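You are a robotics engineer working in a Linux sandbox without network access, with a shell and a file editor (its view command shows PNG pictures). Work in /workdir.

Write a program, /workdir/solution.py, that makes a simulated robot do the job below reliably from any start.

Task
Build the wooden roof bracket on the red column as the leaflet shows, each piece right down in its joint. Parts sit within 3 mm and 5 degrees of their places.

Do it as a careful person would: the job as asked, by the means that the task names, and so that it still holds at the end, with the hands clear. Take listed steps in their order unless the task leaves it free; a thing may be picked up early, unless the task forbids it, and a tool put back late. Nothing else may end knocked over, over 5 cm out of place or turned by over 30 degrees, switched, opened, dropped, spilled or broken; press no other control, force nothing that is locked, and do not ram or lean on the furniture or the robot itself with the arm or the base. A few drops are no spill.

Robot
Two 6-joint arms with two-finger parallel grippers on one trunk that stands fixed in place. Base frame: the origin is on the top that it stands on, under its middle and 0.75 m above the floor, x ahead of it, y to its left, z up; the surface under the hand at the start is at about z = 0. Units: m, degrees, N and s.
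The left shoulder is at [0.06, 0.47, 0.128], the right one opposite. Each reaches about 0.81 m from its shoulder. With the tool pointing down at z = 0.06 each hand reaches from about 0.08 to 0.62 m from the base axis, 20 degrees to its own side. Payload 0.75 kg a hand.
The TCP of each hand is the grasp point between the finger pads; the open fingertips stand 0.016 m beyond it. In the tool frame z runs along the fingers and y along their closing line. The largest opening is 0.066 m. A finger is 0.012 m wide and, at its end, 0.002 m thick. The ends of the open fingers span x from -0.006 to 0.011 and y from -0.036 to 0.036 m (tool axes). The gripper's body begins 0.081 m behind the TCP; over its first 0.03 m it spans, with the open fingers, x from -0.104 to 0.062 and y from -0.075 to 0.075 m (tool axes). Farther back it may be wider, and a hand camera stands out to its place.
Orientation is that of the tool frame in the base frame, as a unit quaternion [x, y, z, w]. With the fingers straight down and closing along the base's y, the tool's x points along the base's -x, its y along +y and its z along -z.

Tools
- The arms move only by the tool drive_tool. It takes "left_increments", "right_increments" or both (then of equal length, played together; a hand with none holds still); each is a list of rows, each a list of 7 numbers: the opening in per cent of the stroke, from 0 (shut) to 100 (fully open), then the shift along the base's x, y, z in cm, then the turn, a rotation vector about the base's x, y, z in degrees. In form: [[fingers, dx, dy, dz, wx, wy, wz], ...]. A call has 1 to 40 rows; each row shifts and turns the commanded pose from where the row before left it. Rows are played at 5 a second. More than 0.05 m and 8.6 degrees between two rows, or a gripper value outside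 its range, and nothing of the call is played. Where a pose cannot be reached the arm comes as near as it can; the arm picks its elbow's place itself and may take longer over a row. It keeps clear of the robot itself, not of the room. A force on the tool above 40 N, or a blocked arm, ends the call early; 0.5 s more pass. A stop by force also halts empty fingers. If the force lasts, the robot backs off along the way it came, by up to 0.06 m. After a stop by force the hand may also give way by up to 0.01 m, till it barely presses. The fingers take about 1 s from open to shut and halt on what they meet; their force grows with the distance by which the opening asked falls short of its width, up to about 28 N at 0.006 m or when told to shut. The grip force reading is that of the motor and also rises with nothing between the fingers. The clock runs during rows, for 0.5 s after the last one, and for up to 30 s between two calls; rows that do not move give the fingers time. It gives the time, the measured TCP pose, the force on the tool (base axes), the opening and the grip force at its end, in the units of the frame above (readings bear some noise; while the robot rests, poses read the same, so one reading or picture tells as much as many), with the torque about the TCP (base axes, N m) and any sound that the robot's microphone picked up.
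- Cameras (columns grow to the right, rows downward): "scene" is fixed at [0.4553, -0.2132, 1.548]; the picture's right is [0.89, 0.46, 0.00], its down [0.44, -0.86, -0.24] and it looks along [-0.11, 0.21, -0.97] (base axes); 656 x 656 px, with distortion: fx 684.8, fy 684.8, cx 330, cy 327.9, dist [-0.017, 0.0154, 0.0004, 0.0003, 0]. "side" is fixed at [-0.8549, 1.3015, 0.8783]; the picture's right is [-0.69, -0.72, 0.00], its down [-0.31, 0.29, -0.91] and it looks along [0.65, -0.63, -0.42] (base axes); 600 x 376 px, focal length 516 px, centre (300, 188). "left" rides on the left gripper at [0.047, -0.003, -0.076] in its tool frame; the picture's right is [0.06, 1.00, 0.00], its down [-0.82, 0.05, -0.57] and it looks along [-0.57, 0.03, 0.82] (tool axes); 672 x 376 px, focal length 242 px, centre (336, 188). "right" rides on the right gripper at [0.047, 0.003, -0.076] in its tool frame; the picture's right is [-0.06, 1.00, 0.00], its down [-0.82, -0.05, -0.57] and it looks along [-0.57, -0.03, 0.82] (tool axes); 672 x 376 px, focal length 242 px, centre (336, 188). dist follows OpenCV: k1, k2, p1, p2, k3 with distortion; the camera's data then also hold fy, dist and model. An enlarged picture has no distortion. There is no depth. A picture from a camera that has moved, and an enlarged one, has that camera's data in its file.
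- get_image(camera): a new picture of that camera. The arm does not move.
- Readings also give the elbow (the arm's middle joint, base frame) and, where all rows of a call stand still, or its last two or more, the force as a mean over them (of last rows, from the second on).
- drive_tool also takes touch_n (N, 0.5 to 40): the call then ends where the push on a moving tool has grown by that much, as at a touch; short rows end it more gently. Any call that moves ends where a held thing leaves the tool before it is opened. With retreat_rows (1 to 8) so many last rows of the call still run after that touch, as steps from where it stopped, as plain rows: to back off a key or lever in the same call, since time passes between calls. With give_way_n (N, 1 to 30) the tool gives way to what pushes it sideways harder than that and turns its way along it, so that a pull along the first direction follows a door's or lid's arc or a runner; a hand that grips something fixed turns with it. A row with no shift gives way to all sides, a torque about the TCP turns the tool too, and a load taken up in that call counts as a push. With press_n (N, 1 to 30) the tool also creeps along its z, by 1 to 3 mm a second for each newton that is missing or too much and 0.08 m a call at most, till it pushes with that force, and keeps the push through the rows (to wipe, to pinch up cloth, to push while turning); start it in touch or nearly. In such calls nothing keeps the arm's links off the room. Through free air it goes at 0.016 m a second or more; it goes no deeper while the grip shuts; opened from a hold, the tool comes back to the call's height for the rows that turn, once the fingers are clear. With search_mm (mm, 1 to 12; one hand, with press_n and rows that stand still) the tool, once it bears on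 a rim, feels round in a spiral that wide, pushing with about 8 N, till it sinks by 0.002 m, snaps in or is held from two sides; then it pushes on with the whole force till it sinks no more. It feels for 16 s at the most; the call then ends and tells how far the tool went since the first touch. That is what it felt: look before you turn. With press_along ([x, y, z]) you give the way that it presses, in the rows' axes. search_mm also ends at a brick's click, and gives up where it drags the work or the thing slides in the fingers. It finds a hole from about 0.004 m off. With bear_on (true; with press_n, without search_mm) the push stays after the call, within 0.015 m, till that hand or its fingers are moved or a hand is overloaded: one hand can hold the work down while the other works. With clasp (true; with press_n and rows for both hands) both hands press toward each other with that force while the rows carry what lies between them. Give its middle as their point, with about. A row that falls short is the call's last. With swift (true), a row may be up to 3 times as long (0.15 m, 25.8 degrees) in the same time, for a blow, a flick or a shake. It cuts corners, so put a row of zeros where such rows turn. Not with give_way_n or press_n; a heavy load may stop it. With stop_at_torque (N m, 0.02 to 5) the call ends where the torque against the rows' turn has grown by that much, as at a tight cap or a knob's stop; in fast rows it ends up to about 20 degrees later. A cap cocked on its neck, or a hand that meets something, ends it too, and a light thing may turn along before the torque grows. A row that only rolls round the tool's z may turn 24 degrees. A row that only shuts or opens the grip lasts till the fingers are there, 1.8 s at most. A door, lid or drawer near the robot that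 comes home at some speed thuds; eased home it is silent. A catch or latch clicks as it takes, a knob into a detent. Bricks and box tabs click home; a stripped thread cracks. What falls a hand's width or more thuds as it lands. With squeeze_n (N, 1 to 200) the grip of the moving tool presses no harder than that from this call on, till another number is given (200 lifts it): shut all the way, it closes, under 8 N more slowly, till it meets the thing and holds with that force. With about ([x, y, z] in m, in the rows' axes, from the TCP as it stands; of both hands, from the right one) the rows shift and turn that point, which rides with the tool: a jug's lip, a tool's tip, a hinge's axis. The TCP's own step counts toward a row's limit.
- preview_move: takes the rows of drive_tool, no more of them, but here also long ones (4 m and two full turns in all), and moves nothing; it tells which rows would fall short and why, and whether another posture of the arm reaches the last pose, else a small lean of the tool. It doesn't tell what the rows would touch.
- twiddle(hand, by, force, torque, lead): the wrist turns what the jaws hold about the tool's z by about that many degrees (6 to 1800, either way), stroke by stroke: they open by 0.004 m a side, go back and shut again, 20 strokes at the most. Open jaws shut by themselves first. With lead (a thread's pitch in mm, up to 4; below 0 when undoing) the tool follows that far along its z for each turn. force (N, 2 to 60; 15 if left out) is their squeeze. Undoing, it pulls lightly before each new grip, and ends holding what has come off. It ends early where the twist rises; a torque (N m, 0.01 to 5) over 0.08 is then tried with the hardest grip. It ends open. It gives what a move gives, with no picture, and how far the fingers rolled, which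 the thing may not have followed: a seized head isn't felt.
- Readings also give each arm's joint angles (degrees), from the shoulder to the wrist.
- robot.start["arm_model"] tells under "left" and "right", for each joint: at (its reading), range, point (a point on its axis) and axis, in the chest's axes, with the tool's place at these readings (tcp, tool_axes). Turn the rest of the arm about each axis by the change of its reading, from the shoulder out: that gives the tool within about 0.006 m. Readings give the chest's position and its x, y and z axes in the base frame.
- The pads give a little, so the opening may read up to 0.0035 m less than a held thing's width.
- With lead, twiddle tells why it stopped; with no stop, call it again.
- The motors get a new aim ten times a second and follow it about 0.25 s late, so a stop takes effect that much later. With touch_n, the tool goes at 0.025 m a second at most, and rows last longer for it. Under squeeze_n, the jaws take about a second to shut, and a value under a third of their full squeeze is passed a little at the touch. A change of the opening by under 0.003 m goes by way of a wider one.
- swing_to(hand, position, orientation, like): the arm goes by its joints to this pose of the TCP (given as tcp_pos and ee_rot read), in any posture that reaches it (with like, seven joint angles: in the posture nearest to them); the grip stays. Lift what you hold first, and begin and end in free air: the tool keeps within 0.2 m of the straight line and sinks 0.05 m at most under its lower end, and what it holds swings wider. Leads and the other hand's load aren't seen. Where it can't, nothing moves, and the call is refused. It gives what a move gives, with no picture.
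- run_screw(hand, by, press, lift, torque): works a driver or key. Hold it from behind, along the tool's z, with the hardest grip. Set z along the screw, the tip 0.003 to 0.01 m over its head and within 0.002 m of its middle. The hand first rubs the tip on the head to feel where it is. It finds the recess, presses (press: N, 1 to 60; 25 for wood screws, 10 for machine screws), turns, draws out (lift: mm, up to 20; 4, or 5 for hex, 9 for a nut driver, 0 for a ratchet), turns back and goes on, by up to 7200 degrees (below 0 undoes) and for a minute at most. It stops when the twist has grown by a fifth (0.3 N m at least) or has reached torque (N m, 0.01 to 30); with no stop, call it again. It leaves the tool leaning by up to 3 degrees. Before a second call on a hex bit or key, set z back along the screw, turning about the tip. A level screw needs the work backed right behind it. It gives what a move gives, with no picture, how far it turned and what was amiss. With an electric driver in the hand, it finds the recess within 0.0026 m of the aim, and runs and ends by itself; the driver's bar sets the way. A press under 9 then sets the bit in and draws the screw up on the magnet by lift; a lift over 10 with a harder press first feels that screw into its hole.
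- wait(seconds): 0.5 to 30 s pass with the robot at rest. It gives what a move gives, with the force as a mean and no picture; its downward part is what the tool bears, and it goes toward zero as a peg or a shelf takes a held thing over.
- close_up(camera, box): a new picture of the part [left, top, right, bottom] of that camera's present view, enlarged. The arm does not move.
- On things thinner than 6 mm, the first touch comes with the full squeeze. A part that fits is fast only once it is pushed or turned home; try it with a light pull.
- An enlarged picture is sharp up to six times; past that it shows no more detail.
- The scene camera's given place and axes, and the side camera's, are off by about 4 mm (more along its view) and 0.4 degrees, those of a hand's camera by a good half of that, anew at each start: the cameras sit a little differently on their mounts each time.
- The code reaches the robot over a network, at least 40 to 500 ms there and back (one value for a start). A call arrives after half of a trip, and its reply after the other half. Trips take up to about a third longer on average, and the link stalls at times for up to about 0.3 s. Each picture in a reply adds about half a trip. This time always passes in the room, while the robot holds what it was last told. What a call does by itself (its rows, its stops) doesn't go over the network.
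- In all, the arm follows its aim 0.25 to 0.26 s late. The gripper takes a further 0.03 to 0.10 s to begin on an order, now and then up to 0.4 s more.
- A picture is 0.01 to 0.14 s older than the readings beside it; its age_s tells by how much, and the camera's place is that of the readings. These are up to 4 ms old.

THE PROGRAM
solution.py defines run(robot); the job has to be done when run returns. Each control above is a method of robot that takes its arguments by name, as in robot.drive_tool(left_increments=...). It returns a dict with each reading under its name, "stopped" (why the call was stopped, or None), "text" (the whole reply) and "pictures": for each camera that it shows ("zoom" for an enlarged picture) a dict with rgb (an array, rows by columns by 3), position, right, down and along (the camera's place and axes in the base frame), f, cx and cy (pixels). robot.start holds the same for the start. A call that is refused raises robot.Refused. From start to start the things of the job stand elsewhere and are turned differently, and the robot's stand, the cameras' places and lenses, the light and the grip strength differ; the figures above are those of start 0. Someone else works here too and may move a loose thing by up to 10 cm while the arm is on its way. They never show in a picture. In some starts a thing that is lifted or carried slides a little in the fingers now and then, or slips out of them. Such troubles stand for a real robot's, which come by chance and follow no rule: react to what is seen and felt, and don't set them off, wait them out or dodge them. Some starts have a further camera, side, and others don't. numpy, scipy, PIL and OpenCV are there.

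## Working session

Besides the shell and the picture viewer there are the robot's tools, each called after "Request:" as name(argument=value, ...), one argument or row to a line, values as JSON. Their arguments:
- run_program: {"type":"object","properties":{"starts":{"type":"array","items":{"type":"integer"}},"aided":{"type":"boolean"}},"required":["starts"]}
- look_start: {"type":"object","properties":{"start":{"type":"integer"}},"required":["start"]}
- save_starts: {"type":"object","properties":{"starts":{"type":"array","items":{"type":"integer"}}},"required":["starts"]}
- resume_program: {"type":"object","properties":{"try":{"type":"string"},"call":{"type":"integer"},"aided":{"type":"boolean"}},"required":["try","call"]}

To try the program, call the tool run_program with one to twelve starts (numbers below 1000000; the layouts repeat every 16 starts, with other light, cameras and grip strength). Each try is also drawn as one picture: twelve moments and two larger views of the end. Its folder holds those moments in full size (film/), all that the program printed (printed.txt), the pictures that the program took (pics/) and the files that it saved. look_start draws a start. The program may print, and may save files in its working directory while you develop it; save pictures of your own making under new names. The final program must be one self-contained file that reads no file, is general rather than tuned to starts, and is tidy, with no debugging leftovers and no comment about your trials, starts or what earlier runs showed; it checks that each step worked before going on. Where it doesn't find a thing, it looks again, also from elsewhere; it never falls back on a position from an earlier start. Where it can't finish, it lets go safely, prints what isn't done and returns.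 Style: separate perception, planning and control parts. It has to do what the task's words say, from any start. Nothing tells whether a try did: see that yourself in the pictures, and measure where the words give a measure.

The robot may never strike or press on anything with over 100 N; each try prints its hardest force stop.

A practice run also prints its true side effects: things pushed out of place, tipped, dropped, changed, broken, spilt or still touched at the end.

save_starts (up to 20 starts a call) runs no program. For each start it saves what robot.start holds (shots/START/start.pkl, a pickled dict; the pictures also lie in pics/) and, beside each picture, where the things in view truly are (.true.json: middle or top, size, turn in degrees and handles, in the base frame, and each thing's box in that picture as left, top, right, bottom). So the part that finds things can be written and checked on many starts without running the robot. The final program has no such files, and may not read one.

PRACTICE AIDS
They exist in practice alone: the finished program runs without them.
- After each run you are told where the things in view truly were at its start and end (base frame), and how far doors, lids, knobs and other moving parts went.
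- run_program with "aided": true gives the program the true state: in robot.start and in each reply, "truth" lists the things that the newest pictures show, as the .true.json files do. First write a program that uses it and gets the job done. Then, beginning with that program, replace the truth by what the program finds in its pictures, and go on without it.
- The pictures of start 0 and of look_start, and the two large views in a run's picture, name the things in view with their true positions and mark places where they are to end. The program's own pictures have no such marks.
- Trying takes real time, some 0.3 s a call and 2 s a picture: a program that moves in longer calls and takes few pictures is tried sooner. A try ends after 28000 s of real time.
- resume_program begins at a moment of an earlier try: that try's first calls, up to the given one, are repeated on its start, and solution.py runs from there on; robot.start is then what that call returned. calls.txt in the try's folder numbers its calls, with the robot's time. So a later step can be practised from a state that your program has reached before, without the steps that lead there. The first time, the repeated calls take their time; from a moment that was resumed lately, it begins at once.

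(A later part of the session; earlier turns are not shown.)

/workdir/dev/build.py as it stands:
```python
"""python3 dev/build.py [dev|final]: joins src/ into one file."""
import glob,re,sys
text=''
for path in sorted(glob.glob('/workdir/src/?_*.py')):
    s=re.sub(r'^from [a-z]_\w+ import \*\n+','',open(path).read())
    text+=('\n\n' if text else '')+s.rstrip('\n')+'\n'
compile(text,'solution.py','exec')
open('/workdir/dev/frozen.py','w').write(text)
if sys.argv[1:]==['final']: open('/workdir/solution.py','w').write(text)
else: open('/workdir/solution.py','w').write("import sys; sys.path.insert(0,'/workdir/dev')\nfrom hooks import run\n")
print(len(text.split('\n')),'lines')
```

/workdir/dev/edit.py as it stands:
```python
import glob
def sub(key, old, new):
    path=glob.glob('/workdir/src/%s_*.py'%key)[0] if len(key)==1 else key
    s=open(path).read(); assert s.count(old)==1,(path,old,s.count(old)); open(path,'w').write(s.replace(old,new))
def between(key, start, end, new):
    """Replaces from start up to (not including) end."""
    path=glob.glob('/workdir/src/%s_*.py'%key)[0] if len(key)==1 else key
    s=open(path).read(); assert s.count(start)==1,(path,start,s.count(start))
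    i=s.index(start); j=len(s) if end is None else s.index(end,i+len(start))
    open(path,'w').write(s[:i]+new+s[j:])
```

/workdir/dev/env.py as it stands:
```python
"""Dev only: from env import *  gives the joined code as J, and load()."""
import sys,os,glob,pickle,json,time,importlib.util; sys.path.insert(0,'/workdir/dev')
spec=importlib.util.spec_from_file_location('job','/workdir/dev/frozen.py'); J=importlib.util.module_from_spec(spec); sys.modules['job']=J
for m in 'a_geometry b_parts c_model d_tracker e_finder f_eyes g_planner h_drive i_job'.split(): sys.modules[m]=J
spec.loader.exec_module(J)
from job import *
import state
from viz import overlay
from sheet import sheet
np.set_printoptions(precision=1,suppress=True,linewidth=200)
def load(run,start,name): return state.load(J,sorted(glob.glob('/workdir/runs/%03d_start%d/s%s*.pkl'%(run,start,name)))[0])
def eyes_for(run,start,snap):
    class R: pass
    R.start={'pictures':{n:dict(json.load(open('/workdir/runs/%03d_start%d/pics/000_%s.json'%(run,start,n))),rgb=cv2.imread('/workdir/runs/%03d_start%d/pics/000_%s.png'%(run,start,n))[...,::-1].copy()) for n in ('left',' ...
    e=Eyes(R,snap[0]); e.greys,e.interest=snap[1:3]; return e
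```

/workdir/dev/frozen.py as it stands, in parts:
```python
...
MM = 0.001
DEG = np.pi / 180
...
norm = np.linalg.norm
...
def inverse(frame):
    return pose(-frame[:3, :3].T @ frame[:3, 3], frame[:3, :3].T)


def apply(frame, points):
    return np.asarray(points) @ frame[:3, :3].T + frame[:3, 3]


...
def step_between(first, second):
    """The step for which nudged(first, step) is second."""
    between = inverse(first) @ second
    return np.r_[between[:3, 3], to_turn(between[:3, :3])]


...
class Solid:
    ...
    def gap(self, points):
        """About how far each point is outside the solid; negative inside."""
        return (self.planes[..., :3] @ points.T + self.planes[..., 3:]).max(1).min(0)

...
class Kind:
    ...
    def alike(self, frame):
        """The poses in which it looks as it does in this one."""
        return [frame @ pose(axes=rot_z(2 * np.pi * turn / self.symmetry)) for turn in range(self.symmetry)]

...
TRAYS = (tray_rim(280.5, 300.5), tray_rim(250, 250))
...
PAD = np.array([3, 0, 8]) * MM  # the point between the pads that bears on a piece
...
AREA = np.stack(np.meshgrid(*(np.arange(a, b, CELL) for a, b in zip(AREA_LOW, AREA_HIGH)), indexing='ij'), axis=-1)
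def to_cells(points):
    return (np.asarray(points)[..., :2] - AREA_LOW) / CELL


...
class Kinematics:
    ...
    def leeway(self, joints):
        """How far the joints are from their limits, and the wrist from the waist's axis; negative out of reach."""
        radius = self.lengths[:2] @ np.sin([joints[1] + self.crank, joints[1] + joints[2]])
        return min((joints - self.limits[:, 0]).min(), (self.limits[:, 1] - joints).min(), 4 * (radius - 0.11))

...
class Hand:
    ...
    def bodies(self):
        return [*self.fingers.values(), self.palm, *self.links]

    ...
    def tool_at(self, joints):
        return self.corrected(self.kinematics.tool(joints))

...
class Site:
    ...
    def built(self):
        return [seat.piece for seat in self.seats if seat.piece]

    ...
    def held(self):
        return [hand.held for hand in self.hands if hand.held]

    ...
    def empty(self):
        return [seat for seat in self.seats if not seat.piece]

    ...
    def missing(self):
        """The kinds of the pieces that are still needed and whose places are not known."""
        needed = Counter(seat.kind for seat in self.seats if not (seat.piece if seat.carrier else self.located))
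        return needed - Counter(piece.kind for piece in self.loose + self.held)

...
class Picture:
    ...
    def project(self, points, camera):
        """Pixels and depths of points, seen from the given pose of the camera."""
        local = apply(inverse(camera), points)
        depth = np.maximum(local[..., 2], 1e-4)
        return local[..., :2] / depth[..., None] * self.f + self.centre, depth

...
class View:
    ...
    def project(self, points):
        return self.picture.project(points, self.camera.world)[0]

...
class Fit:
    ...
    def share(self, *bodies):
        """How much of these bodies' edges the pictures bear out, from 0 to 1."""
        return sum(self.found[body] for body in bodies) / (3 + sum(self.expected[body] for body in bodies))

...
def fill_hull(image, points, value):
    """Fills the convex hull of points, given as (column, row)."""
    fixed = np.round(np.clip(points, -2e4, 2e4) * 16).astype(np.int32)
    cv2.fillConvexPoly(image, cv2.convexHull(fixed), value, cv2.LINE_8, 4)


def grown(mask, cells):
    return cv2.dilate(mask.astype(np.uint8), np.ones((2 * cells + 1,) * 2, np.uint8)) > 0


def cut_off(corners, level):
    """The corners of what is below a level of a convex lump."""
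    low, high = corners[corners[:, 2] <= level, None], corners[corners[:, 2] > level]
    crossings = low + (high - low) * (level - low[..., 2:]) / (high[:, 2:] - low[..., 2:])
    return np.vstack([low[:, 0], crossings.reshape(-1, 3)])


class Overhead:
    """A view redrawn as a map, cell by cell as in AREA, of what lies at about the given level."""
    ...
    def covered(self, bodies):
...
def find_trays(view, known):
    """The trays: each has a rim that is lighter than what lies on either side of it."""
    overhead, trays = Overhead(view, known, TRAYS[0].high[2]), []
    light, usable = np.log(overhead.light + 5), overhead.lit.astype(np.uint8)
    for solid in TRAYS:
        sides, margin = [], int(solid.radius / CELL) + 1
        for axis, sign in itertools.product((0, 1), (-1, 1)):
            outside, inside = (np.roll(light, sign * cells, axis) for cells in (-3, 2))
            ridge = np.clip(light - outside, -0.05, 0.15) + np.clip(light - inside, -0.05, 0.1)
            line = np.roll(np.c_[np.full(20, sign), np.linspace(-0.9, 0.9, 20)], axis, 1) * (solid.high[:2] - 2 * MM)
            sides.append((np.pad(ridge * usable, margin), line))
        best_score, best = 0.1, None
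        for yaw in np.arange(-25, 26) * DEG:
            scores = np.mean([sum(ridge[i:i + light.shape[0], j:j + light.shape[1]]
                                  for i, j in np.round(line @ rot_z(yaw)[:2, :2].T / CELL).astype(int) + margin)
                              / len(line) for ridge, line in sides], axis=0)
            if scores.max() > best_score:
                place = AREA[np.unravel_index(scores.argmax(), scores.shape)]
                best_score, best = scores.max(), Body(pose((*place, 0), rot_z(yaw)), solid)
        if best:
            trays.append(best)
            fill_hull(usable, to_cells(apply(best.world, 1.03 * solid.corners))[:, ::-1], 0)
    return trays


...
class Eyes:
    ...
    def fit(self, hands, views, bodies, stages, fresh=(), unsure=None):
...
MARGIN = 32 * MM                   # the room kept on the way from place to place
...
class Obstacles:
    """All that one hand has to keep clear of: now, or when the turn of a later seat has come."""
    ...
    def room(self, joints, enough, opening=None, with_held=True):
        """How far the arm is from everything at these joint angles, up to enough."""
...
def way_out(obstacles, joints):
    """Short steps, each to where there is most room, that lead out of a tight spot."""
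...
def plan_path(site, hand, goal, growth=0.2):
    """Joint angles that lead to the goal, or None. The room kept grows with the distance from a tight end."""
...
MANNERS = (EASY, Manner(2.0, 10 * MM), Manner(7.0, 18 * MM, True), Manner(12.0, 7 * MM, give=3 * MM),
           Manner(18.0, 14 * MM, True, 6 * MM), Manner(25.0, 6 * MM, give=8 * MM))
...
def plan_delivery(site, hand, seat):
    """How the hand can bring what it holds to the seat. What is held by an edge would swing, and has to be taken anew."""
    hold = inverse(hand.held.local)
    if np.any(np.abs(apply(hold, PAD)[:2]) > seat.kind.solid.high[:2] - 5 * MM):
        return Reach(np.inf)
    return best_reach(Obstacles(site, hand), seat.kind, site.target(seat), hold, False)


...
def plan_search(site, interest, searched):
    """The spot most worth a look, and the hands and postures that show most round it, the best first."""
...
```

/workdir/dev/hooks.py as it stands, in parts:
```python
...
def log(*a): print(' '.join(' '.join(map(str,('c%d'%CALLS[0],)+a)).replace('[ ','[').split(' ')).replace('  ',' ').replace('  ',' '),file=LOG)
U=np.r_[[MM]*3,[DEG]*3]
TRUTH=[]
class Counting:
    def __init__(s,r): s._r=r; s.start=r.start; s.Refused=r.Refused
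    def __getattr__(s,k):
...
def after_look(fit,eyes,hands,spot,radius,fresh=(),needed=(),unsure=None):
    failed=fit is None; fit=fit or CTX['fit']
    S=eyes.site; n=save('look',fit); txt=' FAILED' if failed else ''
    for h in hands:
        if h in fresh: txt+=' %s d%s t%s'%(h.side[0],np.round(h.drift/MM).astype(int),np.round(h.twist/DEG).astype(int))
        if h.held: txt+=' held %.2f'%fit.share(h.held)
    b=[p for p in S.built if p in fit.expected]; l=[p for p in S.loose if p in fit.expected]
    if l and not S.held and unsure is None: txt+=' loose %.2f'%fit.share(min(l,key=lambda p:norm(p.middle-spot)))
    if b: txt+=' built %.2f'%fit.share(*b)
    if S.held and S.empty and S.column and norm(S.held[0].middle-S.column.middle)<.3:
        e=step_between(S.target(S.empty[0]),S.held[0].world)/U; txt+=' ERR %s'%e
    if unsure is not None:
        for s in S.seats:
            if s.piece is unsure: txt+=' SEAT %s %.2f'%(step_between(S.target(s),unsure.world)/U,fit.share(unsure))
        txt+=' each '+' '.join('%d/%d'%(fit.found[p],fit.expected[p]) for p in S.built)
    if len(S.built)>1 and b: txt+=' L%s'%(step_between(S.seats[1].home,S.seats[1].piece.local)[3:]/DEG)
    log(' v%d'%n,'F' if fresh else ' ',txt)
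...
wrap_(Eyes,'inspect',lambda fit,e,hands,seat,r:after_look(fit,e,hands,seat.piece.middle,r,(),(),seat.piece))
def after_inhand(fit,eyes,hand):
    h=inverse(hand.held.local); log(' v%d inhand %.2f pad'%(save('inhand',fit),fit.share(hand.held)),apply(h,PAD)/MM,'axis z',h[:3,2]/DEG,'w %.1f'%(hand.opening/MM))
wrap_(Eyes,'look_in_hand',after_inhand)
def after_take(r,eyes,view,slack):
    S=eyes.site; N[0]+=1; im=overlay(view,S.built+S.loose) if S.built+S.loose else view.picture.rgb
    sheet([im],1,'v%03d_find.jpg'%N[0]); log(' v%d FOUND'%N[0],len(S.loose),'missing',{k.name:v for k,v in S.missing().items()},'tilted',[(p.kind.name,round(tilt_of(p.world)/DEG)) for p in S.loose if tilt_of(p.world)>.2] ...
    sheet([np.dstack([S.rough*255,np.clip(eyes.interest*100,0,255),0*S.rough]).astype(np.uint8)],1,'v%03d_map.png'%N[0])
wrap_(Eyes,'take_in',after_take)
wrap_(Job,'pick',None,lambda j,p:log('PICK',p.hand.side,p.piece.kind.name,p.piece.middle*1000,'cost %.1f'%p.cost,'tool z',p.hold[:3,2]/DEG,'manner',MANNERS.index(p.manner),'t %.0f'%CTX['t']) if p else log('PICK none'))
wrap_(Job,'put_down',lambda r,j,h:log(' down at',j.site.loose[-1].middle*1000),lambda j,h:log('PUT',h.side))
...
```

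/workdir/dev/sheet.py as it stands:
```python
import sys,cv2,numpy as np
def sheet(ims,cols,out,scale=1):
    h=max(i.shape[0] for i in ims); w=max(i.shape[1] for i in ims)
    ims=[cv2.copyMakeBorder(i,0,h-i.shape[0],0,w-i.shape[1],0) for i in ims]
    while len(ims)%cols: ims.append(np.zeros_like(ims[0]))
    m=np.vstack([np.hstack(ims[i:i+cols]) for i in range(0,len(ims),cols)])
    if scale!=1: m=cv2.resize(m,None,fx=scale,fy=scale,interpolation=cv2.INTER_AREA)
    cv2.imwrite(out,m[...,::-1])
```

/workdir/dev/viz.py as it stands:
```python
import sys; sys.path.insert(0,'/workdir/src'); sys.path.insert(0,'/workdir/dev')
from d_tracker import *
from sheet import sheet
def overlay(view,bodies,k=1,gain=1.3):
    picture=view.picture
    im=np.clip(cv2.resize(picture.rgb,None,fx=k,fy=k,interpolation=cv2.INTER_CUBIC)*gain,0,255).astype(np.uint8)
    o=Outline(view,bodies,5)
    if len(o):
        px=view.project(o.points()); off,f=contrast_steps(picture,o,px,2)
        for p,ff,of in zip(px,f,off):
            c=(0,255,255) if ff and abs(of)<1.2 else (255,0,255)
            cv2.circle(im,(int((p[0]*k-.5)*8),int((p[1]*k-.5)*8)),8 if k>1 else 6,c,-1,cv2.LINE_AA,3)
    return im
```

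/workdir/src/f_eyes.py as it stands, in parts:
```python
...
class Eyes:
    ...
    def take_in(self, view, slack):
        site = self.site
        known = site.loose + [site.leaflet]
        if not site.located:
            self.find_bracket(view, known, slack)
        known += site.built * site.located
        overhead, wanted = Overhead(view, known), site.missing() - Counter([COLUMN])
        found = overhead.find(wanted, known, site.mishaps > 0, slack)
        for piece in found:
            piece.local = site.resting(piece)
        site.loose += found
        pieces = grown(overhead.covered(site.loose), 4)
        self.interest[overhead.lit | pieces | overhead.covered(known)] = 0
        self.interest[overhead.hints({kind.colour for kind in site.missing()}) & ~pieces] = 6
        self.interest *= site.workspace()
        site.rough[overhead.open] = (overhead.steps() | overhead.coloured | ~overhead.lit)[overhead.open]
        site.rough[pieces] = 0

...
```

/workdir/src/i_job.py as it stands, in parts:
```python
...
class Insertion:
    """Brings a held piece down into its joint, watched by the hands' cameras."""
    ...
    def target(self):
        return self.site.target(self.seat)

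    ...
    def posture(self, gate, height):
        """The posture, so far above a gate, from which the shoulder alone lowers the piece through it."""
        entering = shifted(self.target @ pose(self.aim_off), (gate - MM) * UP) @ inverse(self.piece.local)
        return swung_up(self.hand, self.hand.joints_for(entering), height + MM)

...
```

```bash
cd /workdir/dev; python3 build.py; ls ../runs/029_start8/*take* | head -50 | xargs -n1 basename | tr '\n' ' '; cat > /tmp/t.py <<'E'
import sys; sys.path.insert(0,'/workdir/dev')
from env import *
fs=sorted(glob.glob('/workdir/runs/029_start8/*take*'))
for f in fs[:8]:
    snap=state.load(J,f); S=snap[0]; S.trays=[]; e=eyes_for(29,8,snap); t=time.time()
    e.take_in(*snap[4:6]); t1=time.time()
    print(f[-14:],len(S.loose),{k.name:v for k,v in S.missing().items()},'%.1f'%(t1-t),e.interest.sum()*4)
    if S.missing():
        spot,opt=plan_search(S,e.interest,[]); print('   spot',spot*1000,len(opt),opt[0][0].side,opt[0][2]*1000,'%.1f'%(time.time()-t1))
E
python3 /tmp/t.py
```

```text
2235 lines
s0012_take.pkl s0014_take.pkl s0016_take.pkl s0018_take.pkl s0020_take.pkl s0022_take.pkl s0024_take.pkl s0026_take.pkl s0028_take.pkl s0030_take.pkl s0032_take.pkl s0034_take.pkl s0036_take.pkl s0439_take.pkl s0441_take.pkl s0443_take.pkl s0445_take.pkl s0447_take.pkl s0449_take.pkl s0451_take.pkl s0453_take.pkl s0455_take.pkl s0457_take.pkl s0459_take.pkl s0461_take.pkl s0463_take.pkl s0496_take.pkl s0498_take.pkl s0500_take.pkl s0502_take.pkl s0504_take.pkl s0506_take.pkl s0508_take.pkl s0510_take.pkl s0512_take.pkl s0514_take.pkl s0516_take.pkl s0518_take.pkl s0520_take.pkl s0529_take.pkl s0531_take.pkl s0533_take.pkl s0535_take.pkl s0537_take.pkl s0539_take.pkl s0541_take.pkl s0543_take.pkl s0545_take.pkl s0547_take.pkl s0549_take.pkl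 s0012_take.pkl 14 {'small block': 1} 3.5 104404.0
   spot [ 274. -502.    0.] 101 right [ 328.1 -470.7  354.5] 0.2
s0014_take.pkl 14 {'small block': 1} 0.3 102246.91
   spot [ 274. -502.    0.] 101 right [ 328.1 -470.7  354.5] 0.2
s0016_take.pkl 14 {'small block': 1} 0.3 80463.3
   spot [ 274. -502.    0.] 101 right [ 328.1 -470.7  354.5] 0.2
s0018_take.pkl 14 {'small block': 1} 0.4 81504.1
   spot [ 274. -502.    0.] 101 right [ 328.1 -470.7  354.5] 0.2
s0020_take.pkl 13 {'small block': 1, 'blue beam': 1} 0.3 104108.5
   spot [322. 464.   0.] 118 left [298.6 423.4 265.9] 0.2
s0022_take.pkl 13 {'small block': 1, 'blue beam': 1} 0.1 29267.2
   spot [ 572. -574.    0.] 8 right [ 495.9 -442.2  326.3] 0.1
s0024_take.pkl 13 {'small block': 1, 'blue beam': 1} 0.1 17558.5
   spot [ 52. 622.   0.] 78 left [ 52.  575.1 265.9] 0.1
s0026_take.pkl 14 {'small block': 1} 0.4 15175.0
   spot [206. 754.   0.] 108 left [182.6 713.4 265.9] 0.1
```

```bash
cd /workdir/dev; cat > /tmp/t.py <<'E'
import sys; sys.path.insert(0,'/workdir/dev')
from env import *
fs=sorted(glob.glob('/workdir/runs/029_start8/*take*'))
snap=state.load(J,fs[0]); S=snap[0]; S.trays=[]; e=eyes_for(29,8,snap); e.take_in(*snap[4:6]); v=snap[4]
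ov=Overhead(v,[])
im=np.dstack([np.clip(ov.light,0,255)]*3); im[...,0]=np.where(e.interest>0,np.where(e.interest>1,255,160),im[...,0]); im[...,1]=np.where(e.interest>1,255,im[...,1])
sheet([cv2.resize(v.picture.rgb,(720,720),interpolation=cv2.INTER_AREA)[100:620],im.astype(np.uint8)],2,'/tmp/a.png')
E
python3 /tmp/t.py
```

```text
(no output)
```

View /tmp/a.png

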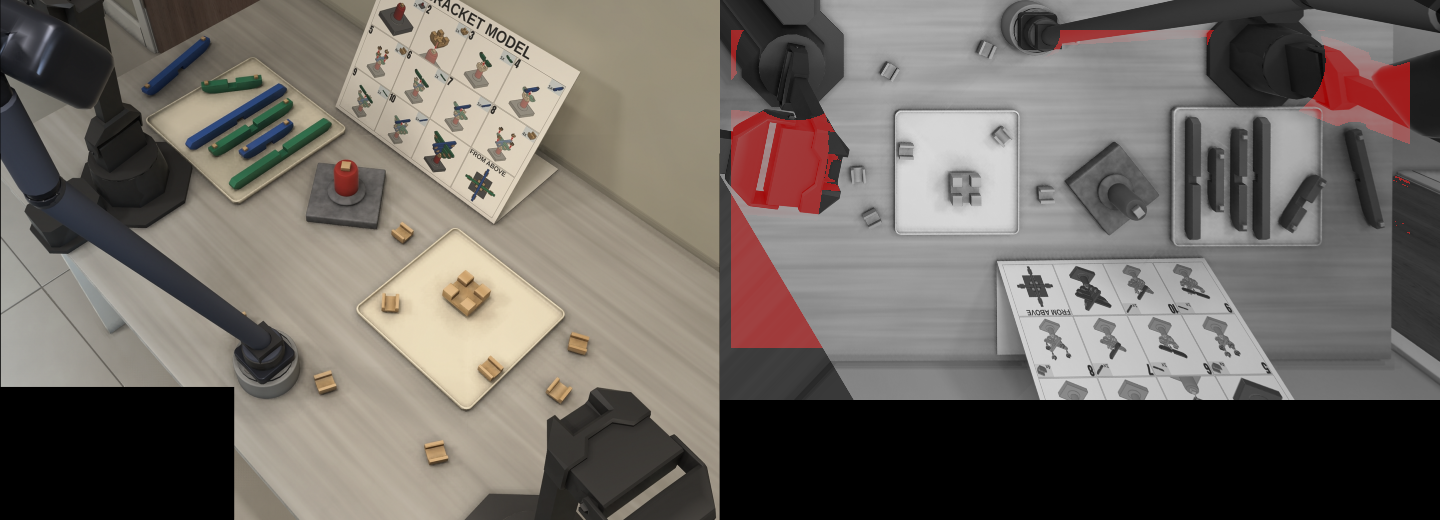

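```bash
cd /workdir; cat > /tmp/e3.py <<'E'
import sys; sys.path.insert(0,'/workdir/dev')
from edit import *
sub('e','''def cut_off(corners, level):''','''def footprint(bodies):
    """The cells under these bodies."""
    mask = np.zeros(AREA.shape[:2], np.uint8)
    for body in bodies:
        fill_hull(mask, to_cells(apply(body.world, body.solid.corners))[:, ::-1], 1)
    return mask > 0


def cut_off(corners, level):''')
sub('e','''    light, usable = np.log(overhead.light + 5), overhead.lit.astype(np.uint8)
    for solid in TRAYS:
''','''    light = np.log(overhead.light + 5)
    for solid in TRAYS:
        usable = overhead.lit & ~grown(footprint(trays), 2)
''')
sub('e','''        if best:
            trays.append(best)
            fill_hull(usable, to_cells(apply(best.world, 1.03 * solid.corners))[:, ::-1], 0)
''','''        trays += filter(None, [best])
''')
sub('f','''overhead.lit | pieces | overhead.covered(known)] = 0''','''overhead.lit | pieces | grown(footprint([site.leaflet] + site.built[:site.located]), 4)] = 0''')
sub('/workdir/dev/hooks.py',"""im=overlay(view,S.built+S.loose) if S.built+S.loose else view.picture.rgb
""","""im=overlay(view,S.built+S.loose) if S.built+S.loose else view.picture.rgb.copy()
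    for tr in S.trays:
        for l in tr.solid.lumps: cv2.polylines(im,[cv2.convexHull(view.project(apply(tr.world,l)).astype(np.int32))],True,(255,0,0),1)
""")
sub('/workdir/dev/hooks.py',"""'manner',MANNERS.index(p.manner),""","""'pad',apply(p.hold,PAD)/MM,'manner',MANNERS.index(p.manner),""")
sub('/workdir/dev/hooks.py',"""if h.held: txt+=' held %.2f'%fit.share(h.held)""","""if h.held:
            txt+=' held %.2f'%fit.share(h.held); c=step_between(CTX.get('hold',h.held.local),h.held.local)/U; CTX['hold']=h.held.local
            if np.abs(c).max()>2.5 and np.abs(c).max()<80: txt+=' MOVED %s'%c""")
sub('/workdir/dev/hooks.py',"""def after_inhand(fit,eyes,hand):
""","""def after_inhand(fit,eyes,hand):
    CTX['hold']=hand.held.local
""")
E
python3 /tmp/e3.py; python3 dev/build.py; cd dev; python3 /tmp/t.py; python3 mk_trays.py 2>&1 | head -3; python3 - <<'E'
import re
E
```

```text
2242 lines
23 13 1.8 [(0, array([300.1, 437.3])), (1, array([ 290.6, -153.3]))]
24 14 1.9 [(0, array([302.9, 441.5])), (1, array([ 293.1, -139.8]))]
0 15 2.4 [(0, array([338.7, 381. ])), (1, array([ 344.5, -189.6]))]
```

Request:
run_program(
  starts=[3,14,4,10,9,11,15,6],
  aided=true,
)

```text
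start 3: the program ran to its end; ended at 818 s after 526 calls; force stops 1, the hardest at 40 N; side effects: none; picture: runs/030_start3/film.png
truly, at the start (base frame, m): model column middle [0.193, -0.005, 0.047], turned 2.0 degrees; large block middle [0.084, -0.277, 0.017], turned 52.0 degrees; short green arm middle [0.296, 0.309, 0.018], turned -3.0 degrees; short blue arm middle [0.219, 0.181, 0.018], turned -13.0 degrees; small block middle [0.34, -0.035, 0.01], turned -6.0 degrees; small block middle [0.542, -0.303, 0.01], turned 20.0 degrees; small block middle [0.414, -0.049, 0.01], turned -7.0 degrees; small block middle [0.353, -0.429, 0.014], turned 24.0 degrees; long green arm middle [0.291, 0.217, 0.018], turned -3.0 degrees; long blue arm middle [0.298, 0.355, 0.018], turned -3.0 degrees; small block middle [0.175, -0.551, 0.01], turned -150.0 degrees; small block middle [0.097, -0.132, 0.01], turned -57.0 degrees; small block middle [0.197, -0.148, 0.01], turned -95.0 degrees; small block middle [0.328, -0.087, 0.01], turned 88.0 degrees; green beam middle [0.286, 0.125, 0.015], turned -3.0 degrees; blue beam middle [0.293, 0.263, 0.015], turned -3.0 degrees
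truly, at the end (base frame, m): model column middle [0.193, -0.005, 0.047], turned 2.0 degrees; large block middle [0.193, -0.005, 0.102], turned 2.0 degrees; short green arm middle [0.193, -0.006, 0.12], turned -88.0 degrees; short blue arm middle [0.193, -0.006, 0.12], turned -178.0 degrees; small block middle [0.142, -0.008, 0.138], turned 2.0 degrees; small block middle [0.282, -0.002, 0.172], turned 2.0 degrees; small block middle [0.189, 0.082, 0.172], turned 93.0 degrees; small block middle [0.197, -0.095, 0.172], turned 92.0 degrees; long green arm middle [0.193, -0.006, 0.154], turned -88.0 degrees; long blue arm middle [0.193, -0.006, 0.154], turned 2.0 degrees; small block middle [0.164, -0.551, 0.014], turned -131.0 degrees; small block middle [0.195, -0.056, 0.138], turned -88.0 degrees; small block middle [0.244, -0.004, 0.138], turned -178.0 degrees; small block middle [0.191, 0.045, 0.138], turned 92.0 degrees; green beam middle [0.286, 0.125, 0.015], turned -3.0 degrees; blue beam middle [0.293, 0.263, 0.015], turned -3.0 degrees
Setback: the large block is not where it was.
Setback: the small block does not go into its joint.
Setback: the small block is not where it was.
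Setback: no small block is in sight.
Setback: the right arm was stopped: stopped in row 1 (right hand): the force on the tool passed its limit at 40 N (the readings are from after the stop); the commanded pose is now the measured one.
Setback: the small block is not where it was.
Setback: no small block can be reached.
Setback: no small block can be reached.
Setback: no small block can be reached.
Setback: no small block can be reached.
Setback: no small block can be reached.
Not in place: small block, green beam, blue beam
built 12 calls 526 real s 900

start 14: the program ran to its end; ended at 1047 s after 686 calls; force stops 1, the hardest at 45 N; side effects: none; picture: runs/030_start14/film.png
truly, at the start (base frame, m): model column middle [0.21, 0.039, 0.047], turned -156.0 degrees; large block middle [0.365, -0.341, 0.021], turned 10.0 degrees; short green arm middle [0.282, 0.514, 0.014], turned -6.0 degrees; short blue arm middle [0.297, 0.225, 0.018], turned 1.0 degrees; small block middle [0.416, -0.09, 0.01], turned -75.0 degrees; small block middle [0.126, -0.287, 0.01], turned 74.0 degrees; small block middle [0.247, -0.114, 0.01], turned -7.0 degrees; small block middle [0.257, -0.465, 0.01], turned 81.0 degrees; long green arm middle [0.297, 0.271, 0.018], turned 1.0 degrees; long blue arm middle [0.295, 0.409, 0.018], turned 1.0 degrees; small block middle [0.15, -0.368, 0.01], turned -33.0 degrees; small block middle [0.073, -0.122, 0.01], turned -144.0 degrees; small block middle [0.171, -0.1, 0.01], turned 175.0 degrees; small block middle [0.317, -0.48, 0.01], turned 7.0 degrees; green beam middle [0.298, 0.179, 0.015], turned 1.0 degrees; blue beam middle [0.296, 0.317, 0.015], turned 1.0 degrees
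truly, at the end (base frame, m): model column middle [0.21, 0.039, 0.047], turned -156.0 degrees; large block middle [0.21, 0.039, 0.102], turned 114.0 degrees; short green arm middle [0.21, 0.039, 0.12], turned -66.0 degrees; short blue arm middle [0.21, 0.039, 0.12], turned -156.0 degrees; small block middle [0.174, 0.119, 0.172], turned -66.0 degrees; small block middle [0.163, 0.018, 0.138], turned 24.0 degrees; small block middle [0.129, 0.001, 0.172], turned 24.0 degrees; small block middle [0.245, -0.044, 0.172], turned 114.0 degrees; long green arm middle [0.21, 0.038, 0.154], turned -66.0 degrees; long blue arm middle [0.21, 0.037, 0.154], turned -156.0 degrees; small block middle [0.291, 0.073, 0.172], turned -156.0 degrees; small block middle [0.189, 0.085, 0.138], turned -66.0 degrees; small block middle [0.23, -0.008, 0.138], turned -66.0 degrees; small block middle [0.256, 0.058, 0.138], turned 24.0 degrees; green beam middle [0.21, 0.036, 0.185], turned -66.0 degrees; blue beam middle [0.21, 0.036, 0.185], turned -156.0 degrees
Setback: the small block is not where it was.
Setback: the right arm was stopped: stopped in row 7 (right hand): the force on the tool passed its limit at 45 N (the readings are from after the stop); the commanded pose is now the measured one.
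Setback: the blue beam has slipped out.
The bracket is built.
built 15 calls 686 real s 1125

start 4: the program ran to its end; ended at 1432 s after 999 calls; force stops 0; side effects: none; picture: runs/030_start4/film.png
truly, at the start (base frame, m): model column middle [0.323, -0.05, 0.047], turned -73.0 degrees; large block middle [0.326, -0.313, 0.021], turned 176.0 degrees; short green arm middle [0.328, 0.517, 0.014], turned 34.0 degrees; short blue arm middle [0.337, 0.195, 0.018], turned 169.0 degrees; small block middle [0.329, -0.192, 0.014], turned -33.0 degrees; small block middle [0.076, -0.207, 0.01], turned -67.0 degrees; small block middle [0.341, -0.38, 0.014], turned 5.0 degrees; small block middle [0.347, -0.478, 0.01], turned -44.0 degrees; long green arm middle [0.376, 0.251, 0.018], turned 179.0 degrees; long blue arm middle [0.388, 0.382, 0.018], turned 173.0 degrees; small block middle [0.166, -0.299, 0.01], turned 69.0 degrees; small block middle [0.559, -0.243, 0.01], turned -162.0 degrees; small block middle [0.053, -0.068, 0.01], turned 36.0 degrees; small block middle [0.437, -0.297, 0.014], turned -179.0 degrees; green beam middle [0.352, 0.101, 0.011], turned 173.0 degrees; blue beam middle [0.355, 0.318, 0.015], turned 0.0 degrees
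truly, at the end (base frame, m): model column middle [0.323, -0.05, 0.047], turned -73.0 degrees; large block middle [0.323, -0.05, 0.102], turned -162.0 degrees; short green arm middle [0.323, -0.049, 0.12], turned -72.0 degrees; short blue arm middle [0.323, -0.049, 0.12], turned 17.0 degrees; small block middle [0.296, 0.036, 0.172], turned -73.0 degrees; small block middle [0.338, -0.098, 0.138], turned -73.0 degrees; small block middle [0.349, -0.134, 0.172], turned -73.0 degrees; small block middle [0.307, -0.001, 0.138], turned 107.0 degrees; long green arm middle [0.322, -0.049, 0.154], turned 107.0 degrees; long blue arm middle [0.322, -0.049, 0.154], turned 17.0 degrees; small block middle [0.274, -0.064, 0.138], turned 18.0 degrees; small block middle [0.407, -0.022, 0.172], turned -163.0 degrees; small block middle [0.237, -0.075, 0.172], turned -163.0 degrees; small block middle [0.371, -0.034, 0.138], turned -163.0 degrees; green beam middle [0.322, -0.048, 0.185], turned -73.0 degrees; blue beam middle [0.322, -0.048, 0.185], turned -163.0 degrees
Setback: the small block does not go into its joint.
The bracket is built.
built 15 calls 999 real s 1421

start 10: the program ran to its end; ended at 199 s after 110 calls; force stops 0; side effects: none; picture: runs/030_start10/film.png
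truly, at the start (base frame, m): model column middle [0.36, -0.041, 0.047], turned 105.0 degrees; large block middle [0.271, -0.306, 0.021], turned 106.0 degrees; short green arm middle [0.341, 0.393, 0.018], turned -8.0 degrees; short blue arm middle [0.292, 0.346, 0.018], turned 178.0 degrees; small block middle [0.34, -0.326, 0.014], turned 39.0 degrees; small block middle [0.519, -0.458, 0.01], turned 58.0 degrees; small block middle [0.476, -0.051, 0.01], turned 5.0 degrees; small block middle [0.563, -0.228, 0.01], turned 93.0 degrees; long green arm middle [0.328, 0.302, 0.018], turned -8.0 degrees; long blue arm middle [0.347, 0.438, 0.018], turned -8.0 degrees; small block middle [0.445, -0.217, 0.014], turned 74.0 degrees; small block middle [0.117, -0.144, 0.01], turned 59.0 degrees; small block middle [0.192, -0.376, 0.01], turned 58.0 degrees; small block middle [0.212, 0.112, 0.01], turned 165.0 degrees; green beam middle [0.315, 0.21, 0.015], turned -8.0 degrees; blue beam middle [0.377, 0.496, 0.011], turned -16.0 degrees
truly, at the end (base frame, m): model column middle [0.36, -0.041, 0.047], turned 105.0 degrees; large block middle [0.36, -0.041, 0.102], turned 104.0 degrees; short green arm middle [0.36, -0.04, 0.12], turned -76.0 degrees; short blue arm middle [0.129, 0.011, 0.014], turned -112.0 degrees; small block middle [0.34, -0.326, 0.014], turned 39.0 degrees; small block middle [0.519, -0.458, 0.01], turned 58.0 degrees; small block middle [0.476, -0.051, 0.01], turned 5.0 degrees; small block middle [0.563, -0.228, 0.01], turned 93.0 degrees; long green arm middle [0.328, 0.302, 0.018], turned -8.0 degrees; long blue arm middle [0.347, 0.438, 0.018], turned -8.0 degrees; small block middle [0.445, -0.217, 0.014], turned 74.0 degrees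; small block middle [0.117, -0.144, 0.01], turned 59.0 degrees; small block middle [0.192, -0.376, 0.01], turned 58.0 degrees; small block middle [0.212, 0.112, 0.01], turned 165.0 degrees; green beam middle [0.315, 0.21, 0.015], turned -8.0 degrees; blue beam middle [0.377, 0.496, 0.011], turned -16.0 degrees
Setback: the left hand finds no way.
Setback: the left hand finds no way.
Setback: the left hand finds no way.
Setback: the left hand finds no way.
Setback: the left hand finds no way.
Setback: the left hand finds no way.
Setback: the left hand finds no way.
Setback: the left hand finds no way.
Not in place: short blue arm, small block, small block, small block, small block, long green arm, long blue arm, small block, small block, small block, small block, green beam, blue beam
built 2 calls 110 real s 255

start 9: the program ran to its end; ended at 710 s after 606 calls; force stops 0; side effects: none; picture: runs/030_start9/film.png
truly, at the start (base frame, m): model column middle [0.309, 0.064, 0.047], turned -97.0 degrees; large block middle [0.417, -0.14, 0.021], turned 29.0 degrees; short green arm middle [0.372, 0.441, 0.018], turned 176.0 degrees; short blue arm middle [0.377, 0.349, 0.018], turned 180.0 degrees; small block middle [0.425, -0.045, 0.01], turned -44.0 degrees; small block middle [0.488, -0.296, 0.01], turned 107.0 degrees; small block middle [0.423, -0.276, 0.014], turned 158.0 degrees; small block middle [0.183, 0.001, 0.01], turned -40.0 degrees; long green arm middle [0.372, 0.179, 0.014], turned 173.0 degrees; long blue arm middle [0.326, 0.493, 0.018], turned 0.0 degrees; small block middle [0.421, 0.067, 0.01], turned -139.0 degrees; small block middle [0.08, -0.112, 0.01], turned -131.0 degrees; small block middle [0.181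, 0.145, 0.01], turned 150.0 degrees; small block middle [0.168, 0.078, 0.01], turned 87.0 degrees; green beam middle [0.325, 0.263, 0.015], turned 0.0 degrees; blue beam middle [0.246, 0.61, 0.011], turned 159.0 degrees
truly, at the end (base frame, m): model column middle [0.309, 0.064, 0.047], turned -97.0 degrees; large block middle [0.309, 0.064, 0.102], turned 83.0 degrees; short green arm middle [0.309, 0.063, 0.12], turned 83.0 degrees; short blue arm middle [0.309, 0.064, 0.12], turned 173.0 degrees; small block middle [0.3, -0.025, 0.172], turned 83.0 degrees; small block middle [0.221, 0.073, 0.172], turned 174.0 degrees; small block middle [0.398, 0.053, 0.172], turned -6.0 degrees; small block middle [0.359, 0.058, 0.138], turned -7.0 degrees; long green arm middle [0.31, 0.063, 0.154], turned -97.0 degrees; long blue arm middle [0.31, 0.063, 0.154], turned -6.0 degrees; small block middle [0.315, 0.114, 0.138], turned -97.0 degrees; small block middle [0.32, 0.151, 0.172], turned -96.0 degrees; small block middle [0.304, 0.013, 0.138], turned 83.0 degrees; small block middle [0.259, 0.069, 0.138], turned 174.0 degrees; green beam middle [0.31, 0.062, 0.185], turned -96.0 degrees; blue beam middle [0.31, 0.063, 0.185], turned 174.0 degrees
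The bracket is built.
built 15 calls 606 real s 862

start 11: the program ran to its end; ended at 1014 s after 637 calls; force stops 0; side effects: none; picture: runs/030_start11/film.png
truly, at the start (base frame, m): model column middle [0.326, 0.2, 0.047], turned -89.0 degrees; large block middle [0.46, 0.188, 0.017], turned 37.0 degrees; short green arm middle [0.284, 0.618, 0.018], turned -25.0 degrees; short blue arm middle [0.39, 0.442, 0.018], turned -4.0 degrees; small block middle [0.345, -0.161, 0.014], turned -14.0 degrees; small block middle [0.163, -0.021, 0.01], turned 95.0 degrees; small block middle [0.131, -0.279, 0.01], turned 126.0 degrees; small block middle [0.257, -0.28, 0.01], turned -180.0 degrees; long green arm middle [0.325, 0.483, 0.018], turned 2.0 degrees; long blue arm middle [0.31, 0.725, 0.014], turned -165.0 degrees; small block middle [0.369, -0.316, 0.01], turned 110.0 degrees; small block middle [0.646, -0.104, 0.01], turned 40.0 degrees; small block middle [0.202, 0.179, 0.01], turned -94.0 degrees; small block middle [0.361, 0.102, 0.01], turned -179.0 degrees; green beam middle [0.248, 0.314, 0.011], turned -180.0 degrees; blue beam middle [0.323, 0.529, 0.015], turned 2.0 degrees
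truly, at the end (base frame, m): model column middle [0.326, 0.2, 0.047], turned -89.0 degrees; large block middle [0.326, 0.2, 0.102], turned 0.0 degrees; short green arm middle [0.326, 0.2, 0.12], turned 89.0 degrees; short blue arm middle [0.326, 0.2, 0.12], turned 0.0 degrees; small block middle [0.275, 0.2, 0.138], turned 180.0 degrees; small block middle [0.377, 0.199, 0.138], turned 180.0 degrees; small block middle [0.415, 0.198, 0.172], turned 179.0 degrees; small block middle [0.328, 0.288, 0.172], turned -91.0 degrees; long green arm middle [0.326, 0.199, 0.154], turned -91.0 degrees; long blue arm middle [0.326, 0.199, 0.154], turned 180.0 degrees; small block middle [0.324, 0.11, 0.172], turned 89.0 degrees; small block middle [0.237, 0.199, 0.172], turned 180.0 degrees; small block middle [0.325, 0.149, 0.138], turned -91.0 degrees; small block middle [0.327, 0.251, 0.138], turned -91.0 degrees; green beam middle [0.12, 0.114, 0.011], turned 112.0 degrees; blue beam middle [0.339, 0.593, 0.015], turned -2.0 degrees
Setback: the left hand finds no way.
Setback: the left hand finds no way.
Setback: the left hand finds no way.
Setback: the left hand finds no way.
Setback: the left hand finds no way.
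Setback: the left hand finds no way.
Setback: the left hand finds no way.
Setback: the left hand finds no way.
Not in place: green beam, blue beam
built 13 calls 637 real s 1015

start 15: the program ran to its end; ended at 1080 s after 732 calls; force stops 0; side effects: none; picture: runs/030_start15/film.png
truly, at the start (base frame, m): model column middle [0.343, 0.135, 0.047], turned -25.0 degrees; large block middle [0.157, -0.165, 0.017], turned 86.0 degrees; short green arm middle [0.357, 0.462, 0.018], turned -172.0 degrees; short blue arm middle [0.365, 0.327, 0.018], turned 173.0 degrees; small block middle [0.492, -0.369, 0.01], turned 157.0 degrees; small block middle [0.197, 0.017, 0.01], turned -9.0 degrees; small block middle [0.369, -0.363, 0.01], turned 76.0 degrees; small block middle [0.335, -0.045, 0.01], turned -69.0 degrees; long green arm middle [0.384, 0.617, 0.014], turned -164.0 degrees; long blue arm middle [0.347, 0.508, 0.018], turned -1.0 degrees; small block middle [0.255, -0.274, 0.014], turned -13.0 degrees; small block middle [0.148, -0.317, 0.01], turned -71.0 degrees; small block middle [0.526, -0.222, 0.01], turned 101.0 degrees; small block middle [0.179, 0.117, 0.01], turned 62.0 degrees; green beam middle [0.344, 0.278, 0.015], turned -1.0 degrees; blue beam middle [0.346, 0.416, 0.015], turned -1.0 degrees
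truly, at the end (base frame, m): model column middle [0.343, 0.135, 0.047], turned -25.0 degrees; large block middle [0.343, 0.135, 0.102], turned 156.0 degrees; short green arm middle [0.343, 0.134, 0.12], turned 66.0 degrees; short blue arm middle [0.343, 0.135, 0.12], turned 156.0 degrees; small block middle [0.424, 0.099, 0.172], turned 156.0 degrees; small block middle [0.364, 0.181, 0.138], turned -114.0 degrees; small block middle [0.296, 0.155, 0.138], turned 156.0 degrees; small block middle [0.39, 0.114, 0.138], turned -24.0 degrees; long green arm middle [0.343, 0.134, 0.154], turned 66.0 degrees; long blue arm middle [0.343, 0.134, 0.154], turned -24.0 degrees; small block middle [0.307, 0.053, 0.172], turned 66.0 degrees; small block middle [0.38, 0.215, 0.172], turned -114.0 degrees; small block middle [0.262, 0.171, 0.172], turned -24.0 degrees; small block middle [0.322, 0.088, 0.138], turned 66.0 degrees; green beam middle [0.344, 0.134, 0.185], turned -114.0 degrees; blue beam middle [0.344, 0.134, 0.185], turned -24.0 degrees
Setback: the small block has shifted in the fingers.
The bracket is built.
built 15 calls 732 real s 1127

start 6: the program ran to its end; ended at 989 s after 817 calls; force stops 0; side effects: none; picture: runs/030_start6/film.png
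truly, at the start (base frame, m): model column middle [0.305, -0.022, 0.047], turned 19.0 degrees; large block middle [0.282, -0.348, 0.021], turned 3.0 degrees; short green arm middle [0.288, 0.105, 0.014], turned 172.0 degrees; short blue arm middle [0.355, 0.226, 0.018], turned 0.0 degrees; small block middle [0.375, -0.335, 0.014], turned -50.0 degrees; small block middle [0.186, -0.068, 0.01], turned 176.0 degrees; small block middle [0.24, -0.233, 0.014], turned 100.0 degrees; small block middle [0.181, -0.282, 0.01], turned -175.0 degrees; long green arm middle [0.428, 0.017, 0.014], turned -100.0 degrees; long blue arm middle [0.357, 0.502, 0.014], turned -31.0 degrees; small block middle [0.327, -0.477, 0.01], turned -7.0 degrees; small block middle [0.091, -0.126, 0.01], turned -43.0 degrees; small block middle [0.209, -0.495, 0.01], turned 128.0 degrees; small block middle [0.6, -0.315, 0.01], turned 7.0 degrees; green beam middle [0.355, 0.18, 0.015], turned 0.0 degrees; blue beam middle [0.345, 0.357, 0.015], turned -176.0 degrees
truly, at the end (base frame, m): model column middle [0.305, -0.022, 0.047], turned 19.0 degrees; large block middle [0.305, -0.022, 0.102], turned 19.0 degrees; short green arm middle [0.305, -0.022, 0.12], turned 110.0 degrees; short blue arm middle [0.305, -0.022, 0.12], turned 19.0 degrees; small block middle [0.221, -0.05, 0.172], turned 19.0 degrees; small block middle [0.322, -0.07, 0.138], turned -70.0 degrees; small block middle [0.288, 0.026, 0.138], turned 110.0 degrees; small block middle [0.335, -0.105, 0.172], turned -71.0 degrees; long green arm middle [0.305, -0.021, 0.154], turned -70.0 degrees; long blue arm middle [0.305, -0.021, 0.154], turned 19.0 degrees; small block middle [0.256, -0.038, 0.138], turned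 19.0 degrees; small block middle [0.353, -0.005, 0.138], turned -161.0 degrees; small block middle [0.389, 0.008, 0.172], turned 19.0 degrees; small block middle [0.275, 0.063, 0.172], turned -71.0 degrees; green beam middle [0.305, -0.022, 0.185], turned -71.0 degrees; blue beam middle [0.306, -0.021, 0.185], turned -161.0 degrees
Setback: the short blue arm has slipped out.
Setback: the small block is not where it was.
Setback: there is no room for the fingers beside the small block.
Setback: the bracket is not where it was.
The bracket is built.
built 15 calls 817 real s 1142
```

```bash
cd /workdir; for s in 10 11; do echo == $s; tail -n 32 runs/030_start$s/log.txt | cut -c1-190 | head -24; done; echo == 3; grep -n "SETBACK\|PICK\|FOUND\|TEXT" runs/030_start3/log.txt | tail -n 32 | cut -c1-200
```

```text
== 10
c83 sink 1 True -0.0
c87 v18 built 0.87 SEAT [0.5 0.1 0.1 0.5 0.1 0.1] 0.79 each 138/146 333/353 327/413 L[-0.1 -0.1 -0.2]
c87 PICK left short blue arm [287. 343.7 18.9] cost 5.0 tool z [-11.9 0. -56. ] pad [43. 0. 12.] manner 0 t 127
c88 travel left off [-0. 1.9 1.6]
c89 v19 F l d[-4 -2 3] t[4 2 -2] loose 0.88
c91 v20 loose 0.88
c93 settle 1 True [-0.4 0.3 -0.4 0. -0.1 -0. ]
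c96 v21 inhand 0.92 pad [42.8 -0.1 10.7] axis z [-10.5 -1. -56.3] w 14.6
c96 FIT left 3 short blue arm [357.9 -44.2 106. ] cost 2.0
c97 travel right off [0.4 2.3 2.2]
c97 SETBACK the left hand finds no way
c97 FIT left 3 short blue arm [357.9 -44.2 106. ] cost 3.1
c97 SETBACK the left hand finds no way
c97 FIT left 3 short blue arm [357.9 -44.2 106. ] cost 4.1
c97 SETBACK the left hand finds no way
c97 FIT left 3 short blue arm [357.9 -44.2 106. ] cost 5.2
c97 SETBACK the left hand finds no way
c97 FIT left 3 short blue arm [357.9 -44.2 106. ] cost 6.3
c97 SETBACK the left hand finds no way
c97 FIT left 3 short blue arm [357.9 -44.2 106. ] cost 7.3
c97 SETBACK the left hand finds no way
c97 FIT left 3 short blue arm [357.9 -44.2 106. ] cost 8.4
c97 SETBACK the left hand finds no way
c97 FIT left 3 short blue arm [357.9 -44.2 106. ] cost 9.5
== 11
c606 v139 held 0.90 built 0.88 ERR [0.3 0.5 2.7 0.1 0.8 0.3] L[-0. -0. -1.]
c607 sink 1 True -0.0
c611 v140 built 0.94 SEAT [0.2 0.4 0. 0.1 0.2 0. ] 0.97 each 90/111 58/59 43/48 52/62 33/35 90/98 4/4 142/145 196/207 264/279 31/31 88/95 0/0 362/372 L[0.1 -0.3 -0.9]
c611 PICK left green beam [245.5 327.5 8.4] cost 2.5 tool z [ 9.9 0. -56.4] pad [-28. 0. 12.] manner 0 t 956
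c612 travel left off [0.7 1.4 -0.2]
c613 v141 F l d[-5 13 -4] t[2 2 -4] loose 0.94 built 0.70 L[-0. 0. -0.]
c615 v142 loose 0.94 built 0.52 L[-0. 0. -0.]
c619 v143 inhand 0.97 pad [-26.9 -0.1 12.5] axis z [10.4 1. -56.3] w 14.9
c619 FIT left 14 green beam [325.2 213. 174. ] cost 0.7
c620 travel right off [3.9 -3.2 3.8]
c620 SETBACK the left hand finds no way
c620 FIT left 14 green beam [325.2 213. 174. ] cost 1.0
c620 SETBACK the left hand finds no way
c620 FIT left 14 green beam [325.2 213. 174. ] cost 2.6
c620 SETBACK the left hand finds no way
c620 FIT left 14 green beam [325.2 213. 174. ] cost 2.9
c620 SETBACK the left hand finds no way
c620 FIT left 14 green beam [325.2 213. 174. ] cost 4.6
c620 SETBACK the left hand finds no way
c620 FIT left 14 green beam [325.2 213. 174. ] cost 4.9
c620 SETBACK the left hand finds no way
c620 FIT left 14 green beam [325.2 213. 174. ] cost 6.5
c620 SETBACK the left hand finds no way
c620 FIT left 14 green beam [325.2 213. 174. ] cost 6.8
== 3
188:c331 PICK right small block [340.5 -420.8 14. ] cost 3.1 tool z [ 9.9 0. -56.4] pad [0. 0. 13.5] manner 0 t 478
204:c364 PICK left small block [406.1 -42.7 9.8] cost 3.4 tool z [19.6 0. -53.8] pad [0. 0. 13.5] manner 0 t 526
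231:c426 SETBACK the small block does not go into its joint
244:c449 PICK left small block [633.3 753.4 10. ] cost 4.3 tool z [36.8 0. -43.9] pad [0. 0. 13.5] manner 0 t 629
247:c452 SETBACK the small block is not where it was
248:c452 PICK right small block [526.9 -296.1 10. ] cost 4.9 tool z [28.6 0. -49.6] pad [0. 0. 17.] manner 0 t 642
265:c485 v128 FOUND 2 missing {'small block': 1} tilted []
268:c487 v130 FOUND 2 missing {'small block': 1} tilted []
269:c487 SETBACK no small block is in sight
271:c496 v131 FOUND 2 missing {'small block': 1} tilted []
274:c498 v133 FOUND 2 missing {'small block': 1} tilted []
277:c500 v135 FOUND 3 missing {} tilted []
278:c500 PICK right small block [159.1 -534. 10. ] cost 28.2 tool z [15.8 -5.3 -54.8] pad [0. 0. 11.5] manner 4 t 736
282:c508 TEXT right joints allow a turn about the tool's z of: [20.0, -30.0] | stops so far: 1, the hardest at 40 N | stopped in row 1 (right hand): the force on the tool passed its limit at 40 N (the
283:c508 SETBACK the right arm was stopped: stopped in row 1 (right hand): the force on the tool passed its limit at 40 N (the readings are from after the stop); the commanded pose is now the measured
284:c509 PICK right small block [162.8 -537.4 10.2] cost 18.3 tool z [15.8 -5.3 -54.8] pad [0. 0. 11.5] manner 2 t 753
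287:c511 SETBACK the small block is not where it was
289:c516 v139 FOUND 1 missing {'small block': 1, 'green beam': 1} tilted []
292:c518 v141 FOUND 1 missing {'small block': 1, 'green beam': 1} tilted []
295:c520 v143 FOUND 2 missing {'green beam': 1} tilted []
298:c522 v145 FOUND 2 missing {'green beam': 1} tilted []
301:c524 v147 FOUND 3 missing {} tilted []
302:c524 PICK none
303:c524 SETBACK no small block can be reached
304:c524 PICK none
305:c524 SETBACK no small block can be reached
306:c524 PICK none
307:c524 SETBACK no small block can be reached
308:c524 PICK none
309:c524 SETBACK no small block can be reached
310:c524 PICK none
311:c524 SETBACK no small block can be reached
```

```bash
cd /workdir/dev; cat > /tmp/t.py <<'E'
import sys; sys.path.insert(0,'/workdir/dev')
from env import *
for st,name in ((10,'0097_adv'),(11,'0620_adv')):
    S=load(30,st,name)[0]; h=S.hands[0]; seat=S.empty[0]
    for hh in S.hands: print(hh.side,hh.reading[:3,3]*1000,hh.joints/DEG,'leeway',hh.kinematics.leeway(hh.joints)/DEG)
    h.failures=[]
    plan=plan_delivery(S,h,seat); piece=h.held
    turn = min(piece.kind.alike(np.eye(4)), key=lambda each: norm(S.target(seat) @ each - plan.frame))
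    piece.local = piece.local @ inverse(turn)
    class D: hand=h
    class E: site=S
    ins=Insertion(E,D,[h],seat); goal=ins.posture(seat.gates[0],35*MM)
    O=Obstacles(S,h,other_hand=True)
    print('goal',goal/DEG,h.kinematics.leeway(goal)/DEG,'room start',O.room(h.joints,MARGIN),O.room(h.joints,MARGIN,with_held=False),'goal',O.room(goal,MARGIN),O.room(goal,MARGIN,with_held=False))
    for q in (h.joints,goal):
      pts=apply(h.tool_at(q)@piece.local,piece.solid.skin)
      print([(i,round(float(solid.gap(apply(back,pts)).min()-b)*1000)) for i,(solid,back,b) in enumerate(O.items) if solid.gap(apply(back,pts)).min()-b<.035], len(O.items))
    t=time.time(); print(plan_path(S,h,goal) is not None,plan_path(S,h,goal,0.06) is not None,time.time()-t)
    print('way_out',[ (h.tool_at(q)[:3,3]*1000,round(O.room(q,MARGIN)*1000)) for q in way_out(O,h.joints)])
    print('way_in',[ (h.tool_at(q)[:3,3]*1000,round(O.room(q,MARGIN)*1000)) for q in way_out(O,goal)])
E
python3 /tmp/t.py
```

```text
left [351.8 343.8  74.1] [-23.2   6.5 113.2  -0.4  70.6 -19.1] leeway 50.40355293565393
right [ 350.1 -545.3  272.2] [-14.6 -11.1  93.8   0.1  96.9   0.4] leeway 24.144365589081023
goal [-66.5  50.9  19.1   7.9 101.5 103.1] -7.147823941943134 room start 0.032 0.032 goal 0.032 0.032
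[(14, 33)] 28
[(2, 34)] 28
False False 3.776569128036499
way_out []
way_in []
left [211.4 315.1  74.4] [-54.8 -22.8 144.5  12.5  53.1 -58.7] leeway 19.197278603463545
right [ 353.6 -550.9  273.8] [-15.2 -10.3  92.7  -0.3  96.9   0.6] leeway 24.130814641691792
goal [-37.9 -10.8 101.2  -8.2  74.9  55.5] 44.12520155801754 room start 0.013609928099879888 0.013609928099879888 goal 0.029120651726501707 0.032
[(26, 34)] 28
[(11, 29)] 28
False False 0.5405895709991455
way_out [(array([209.9, 323.9, 101.9]), 32)]
way_in [(array([316.9, 244.2, 267.9]), 32)]
```

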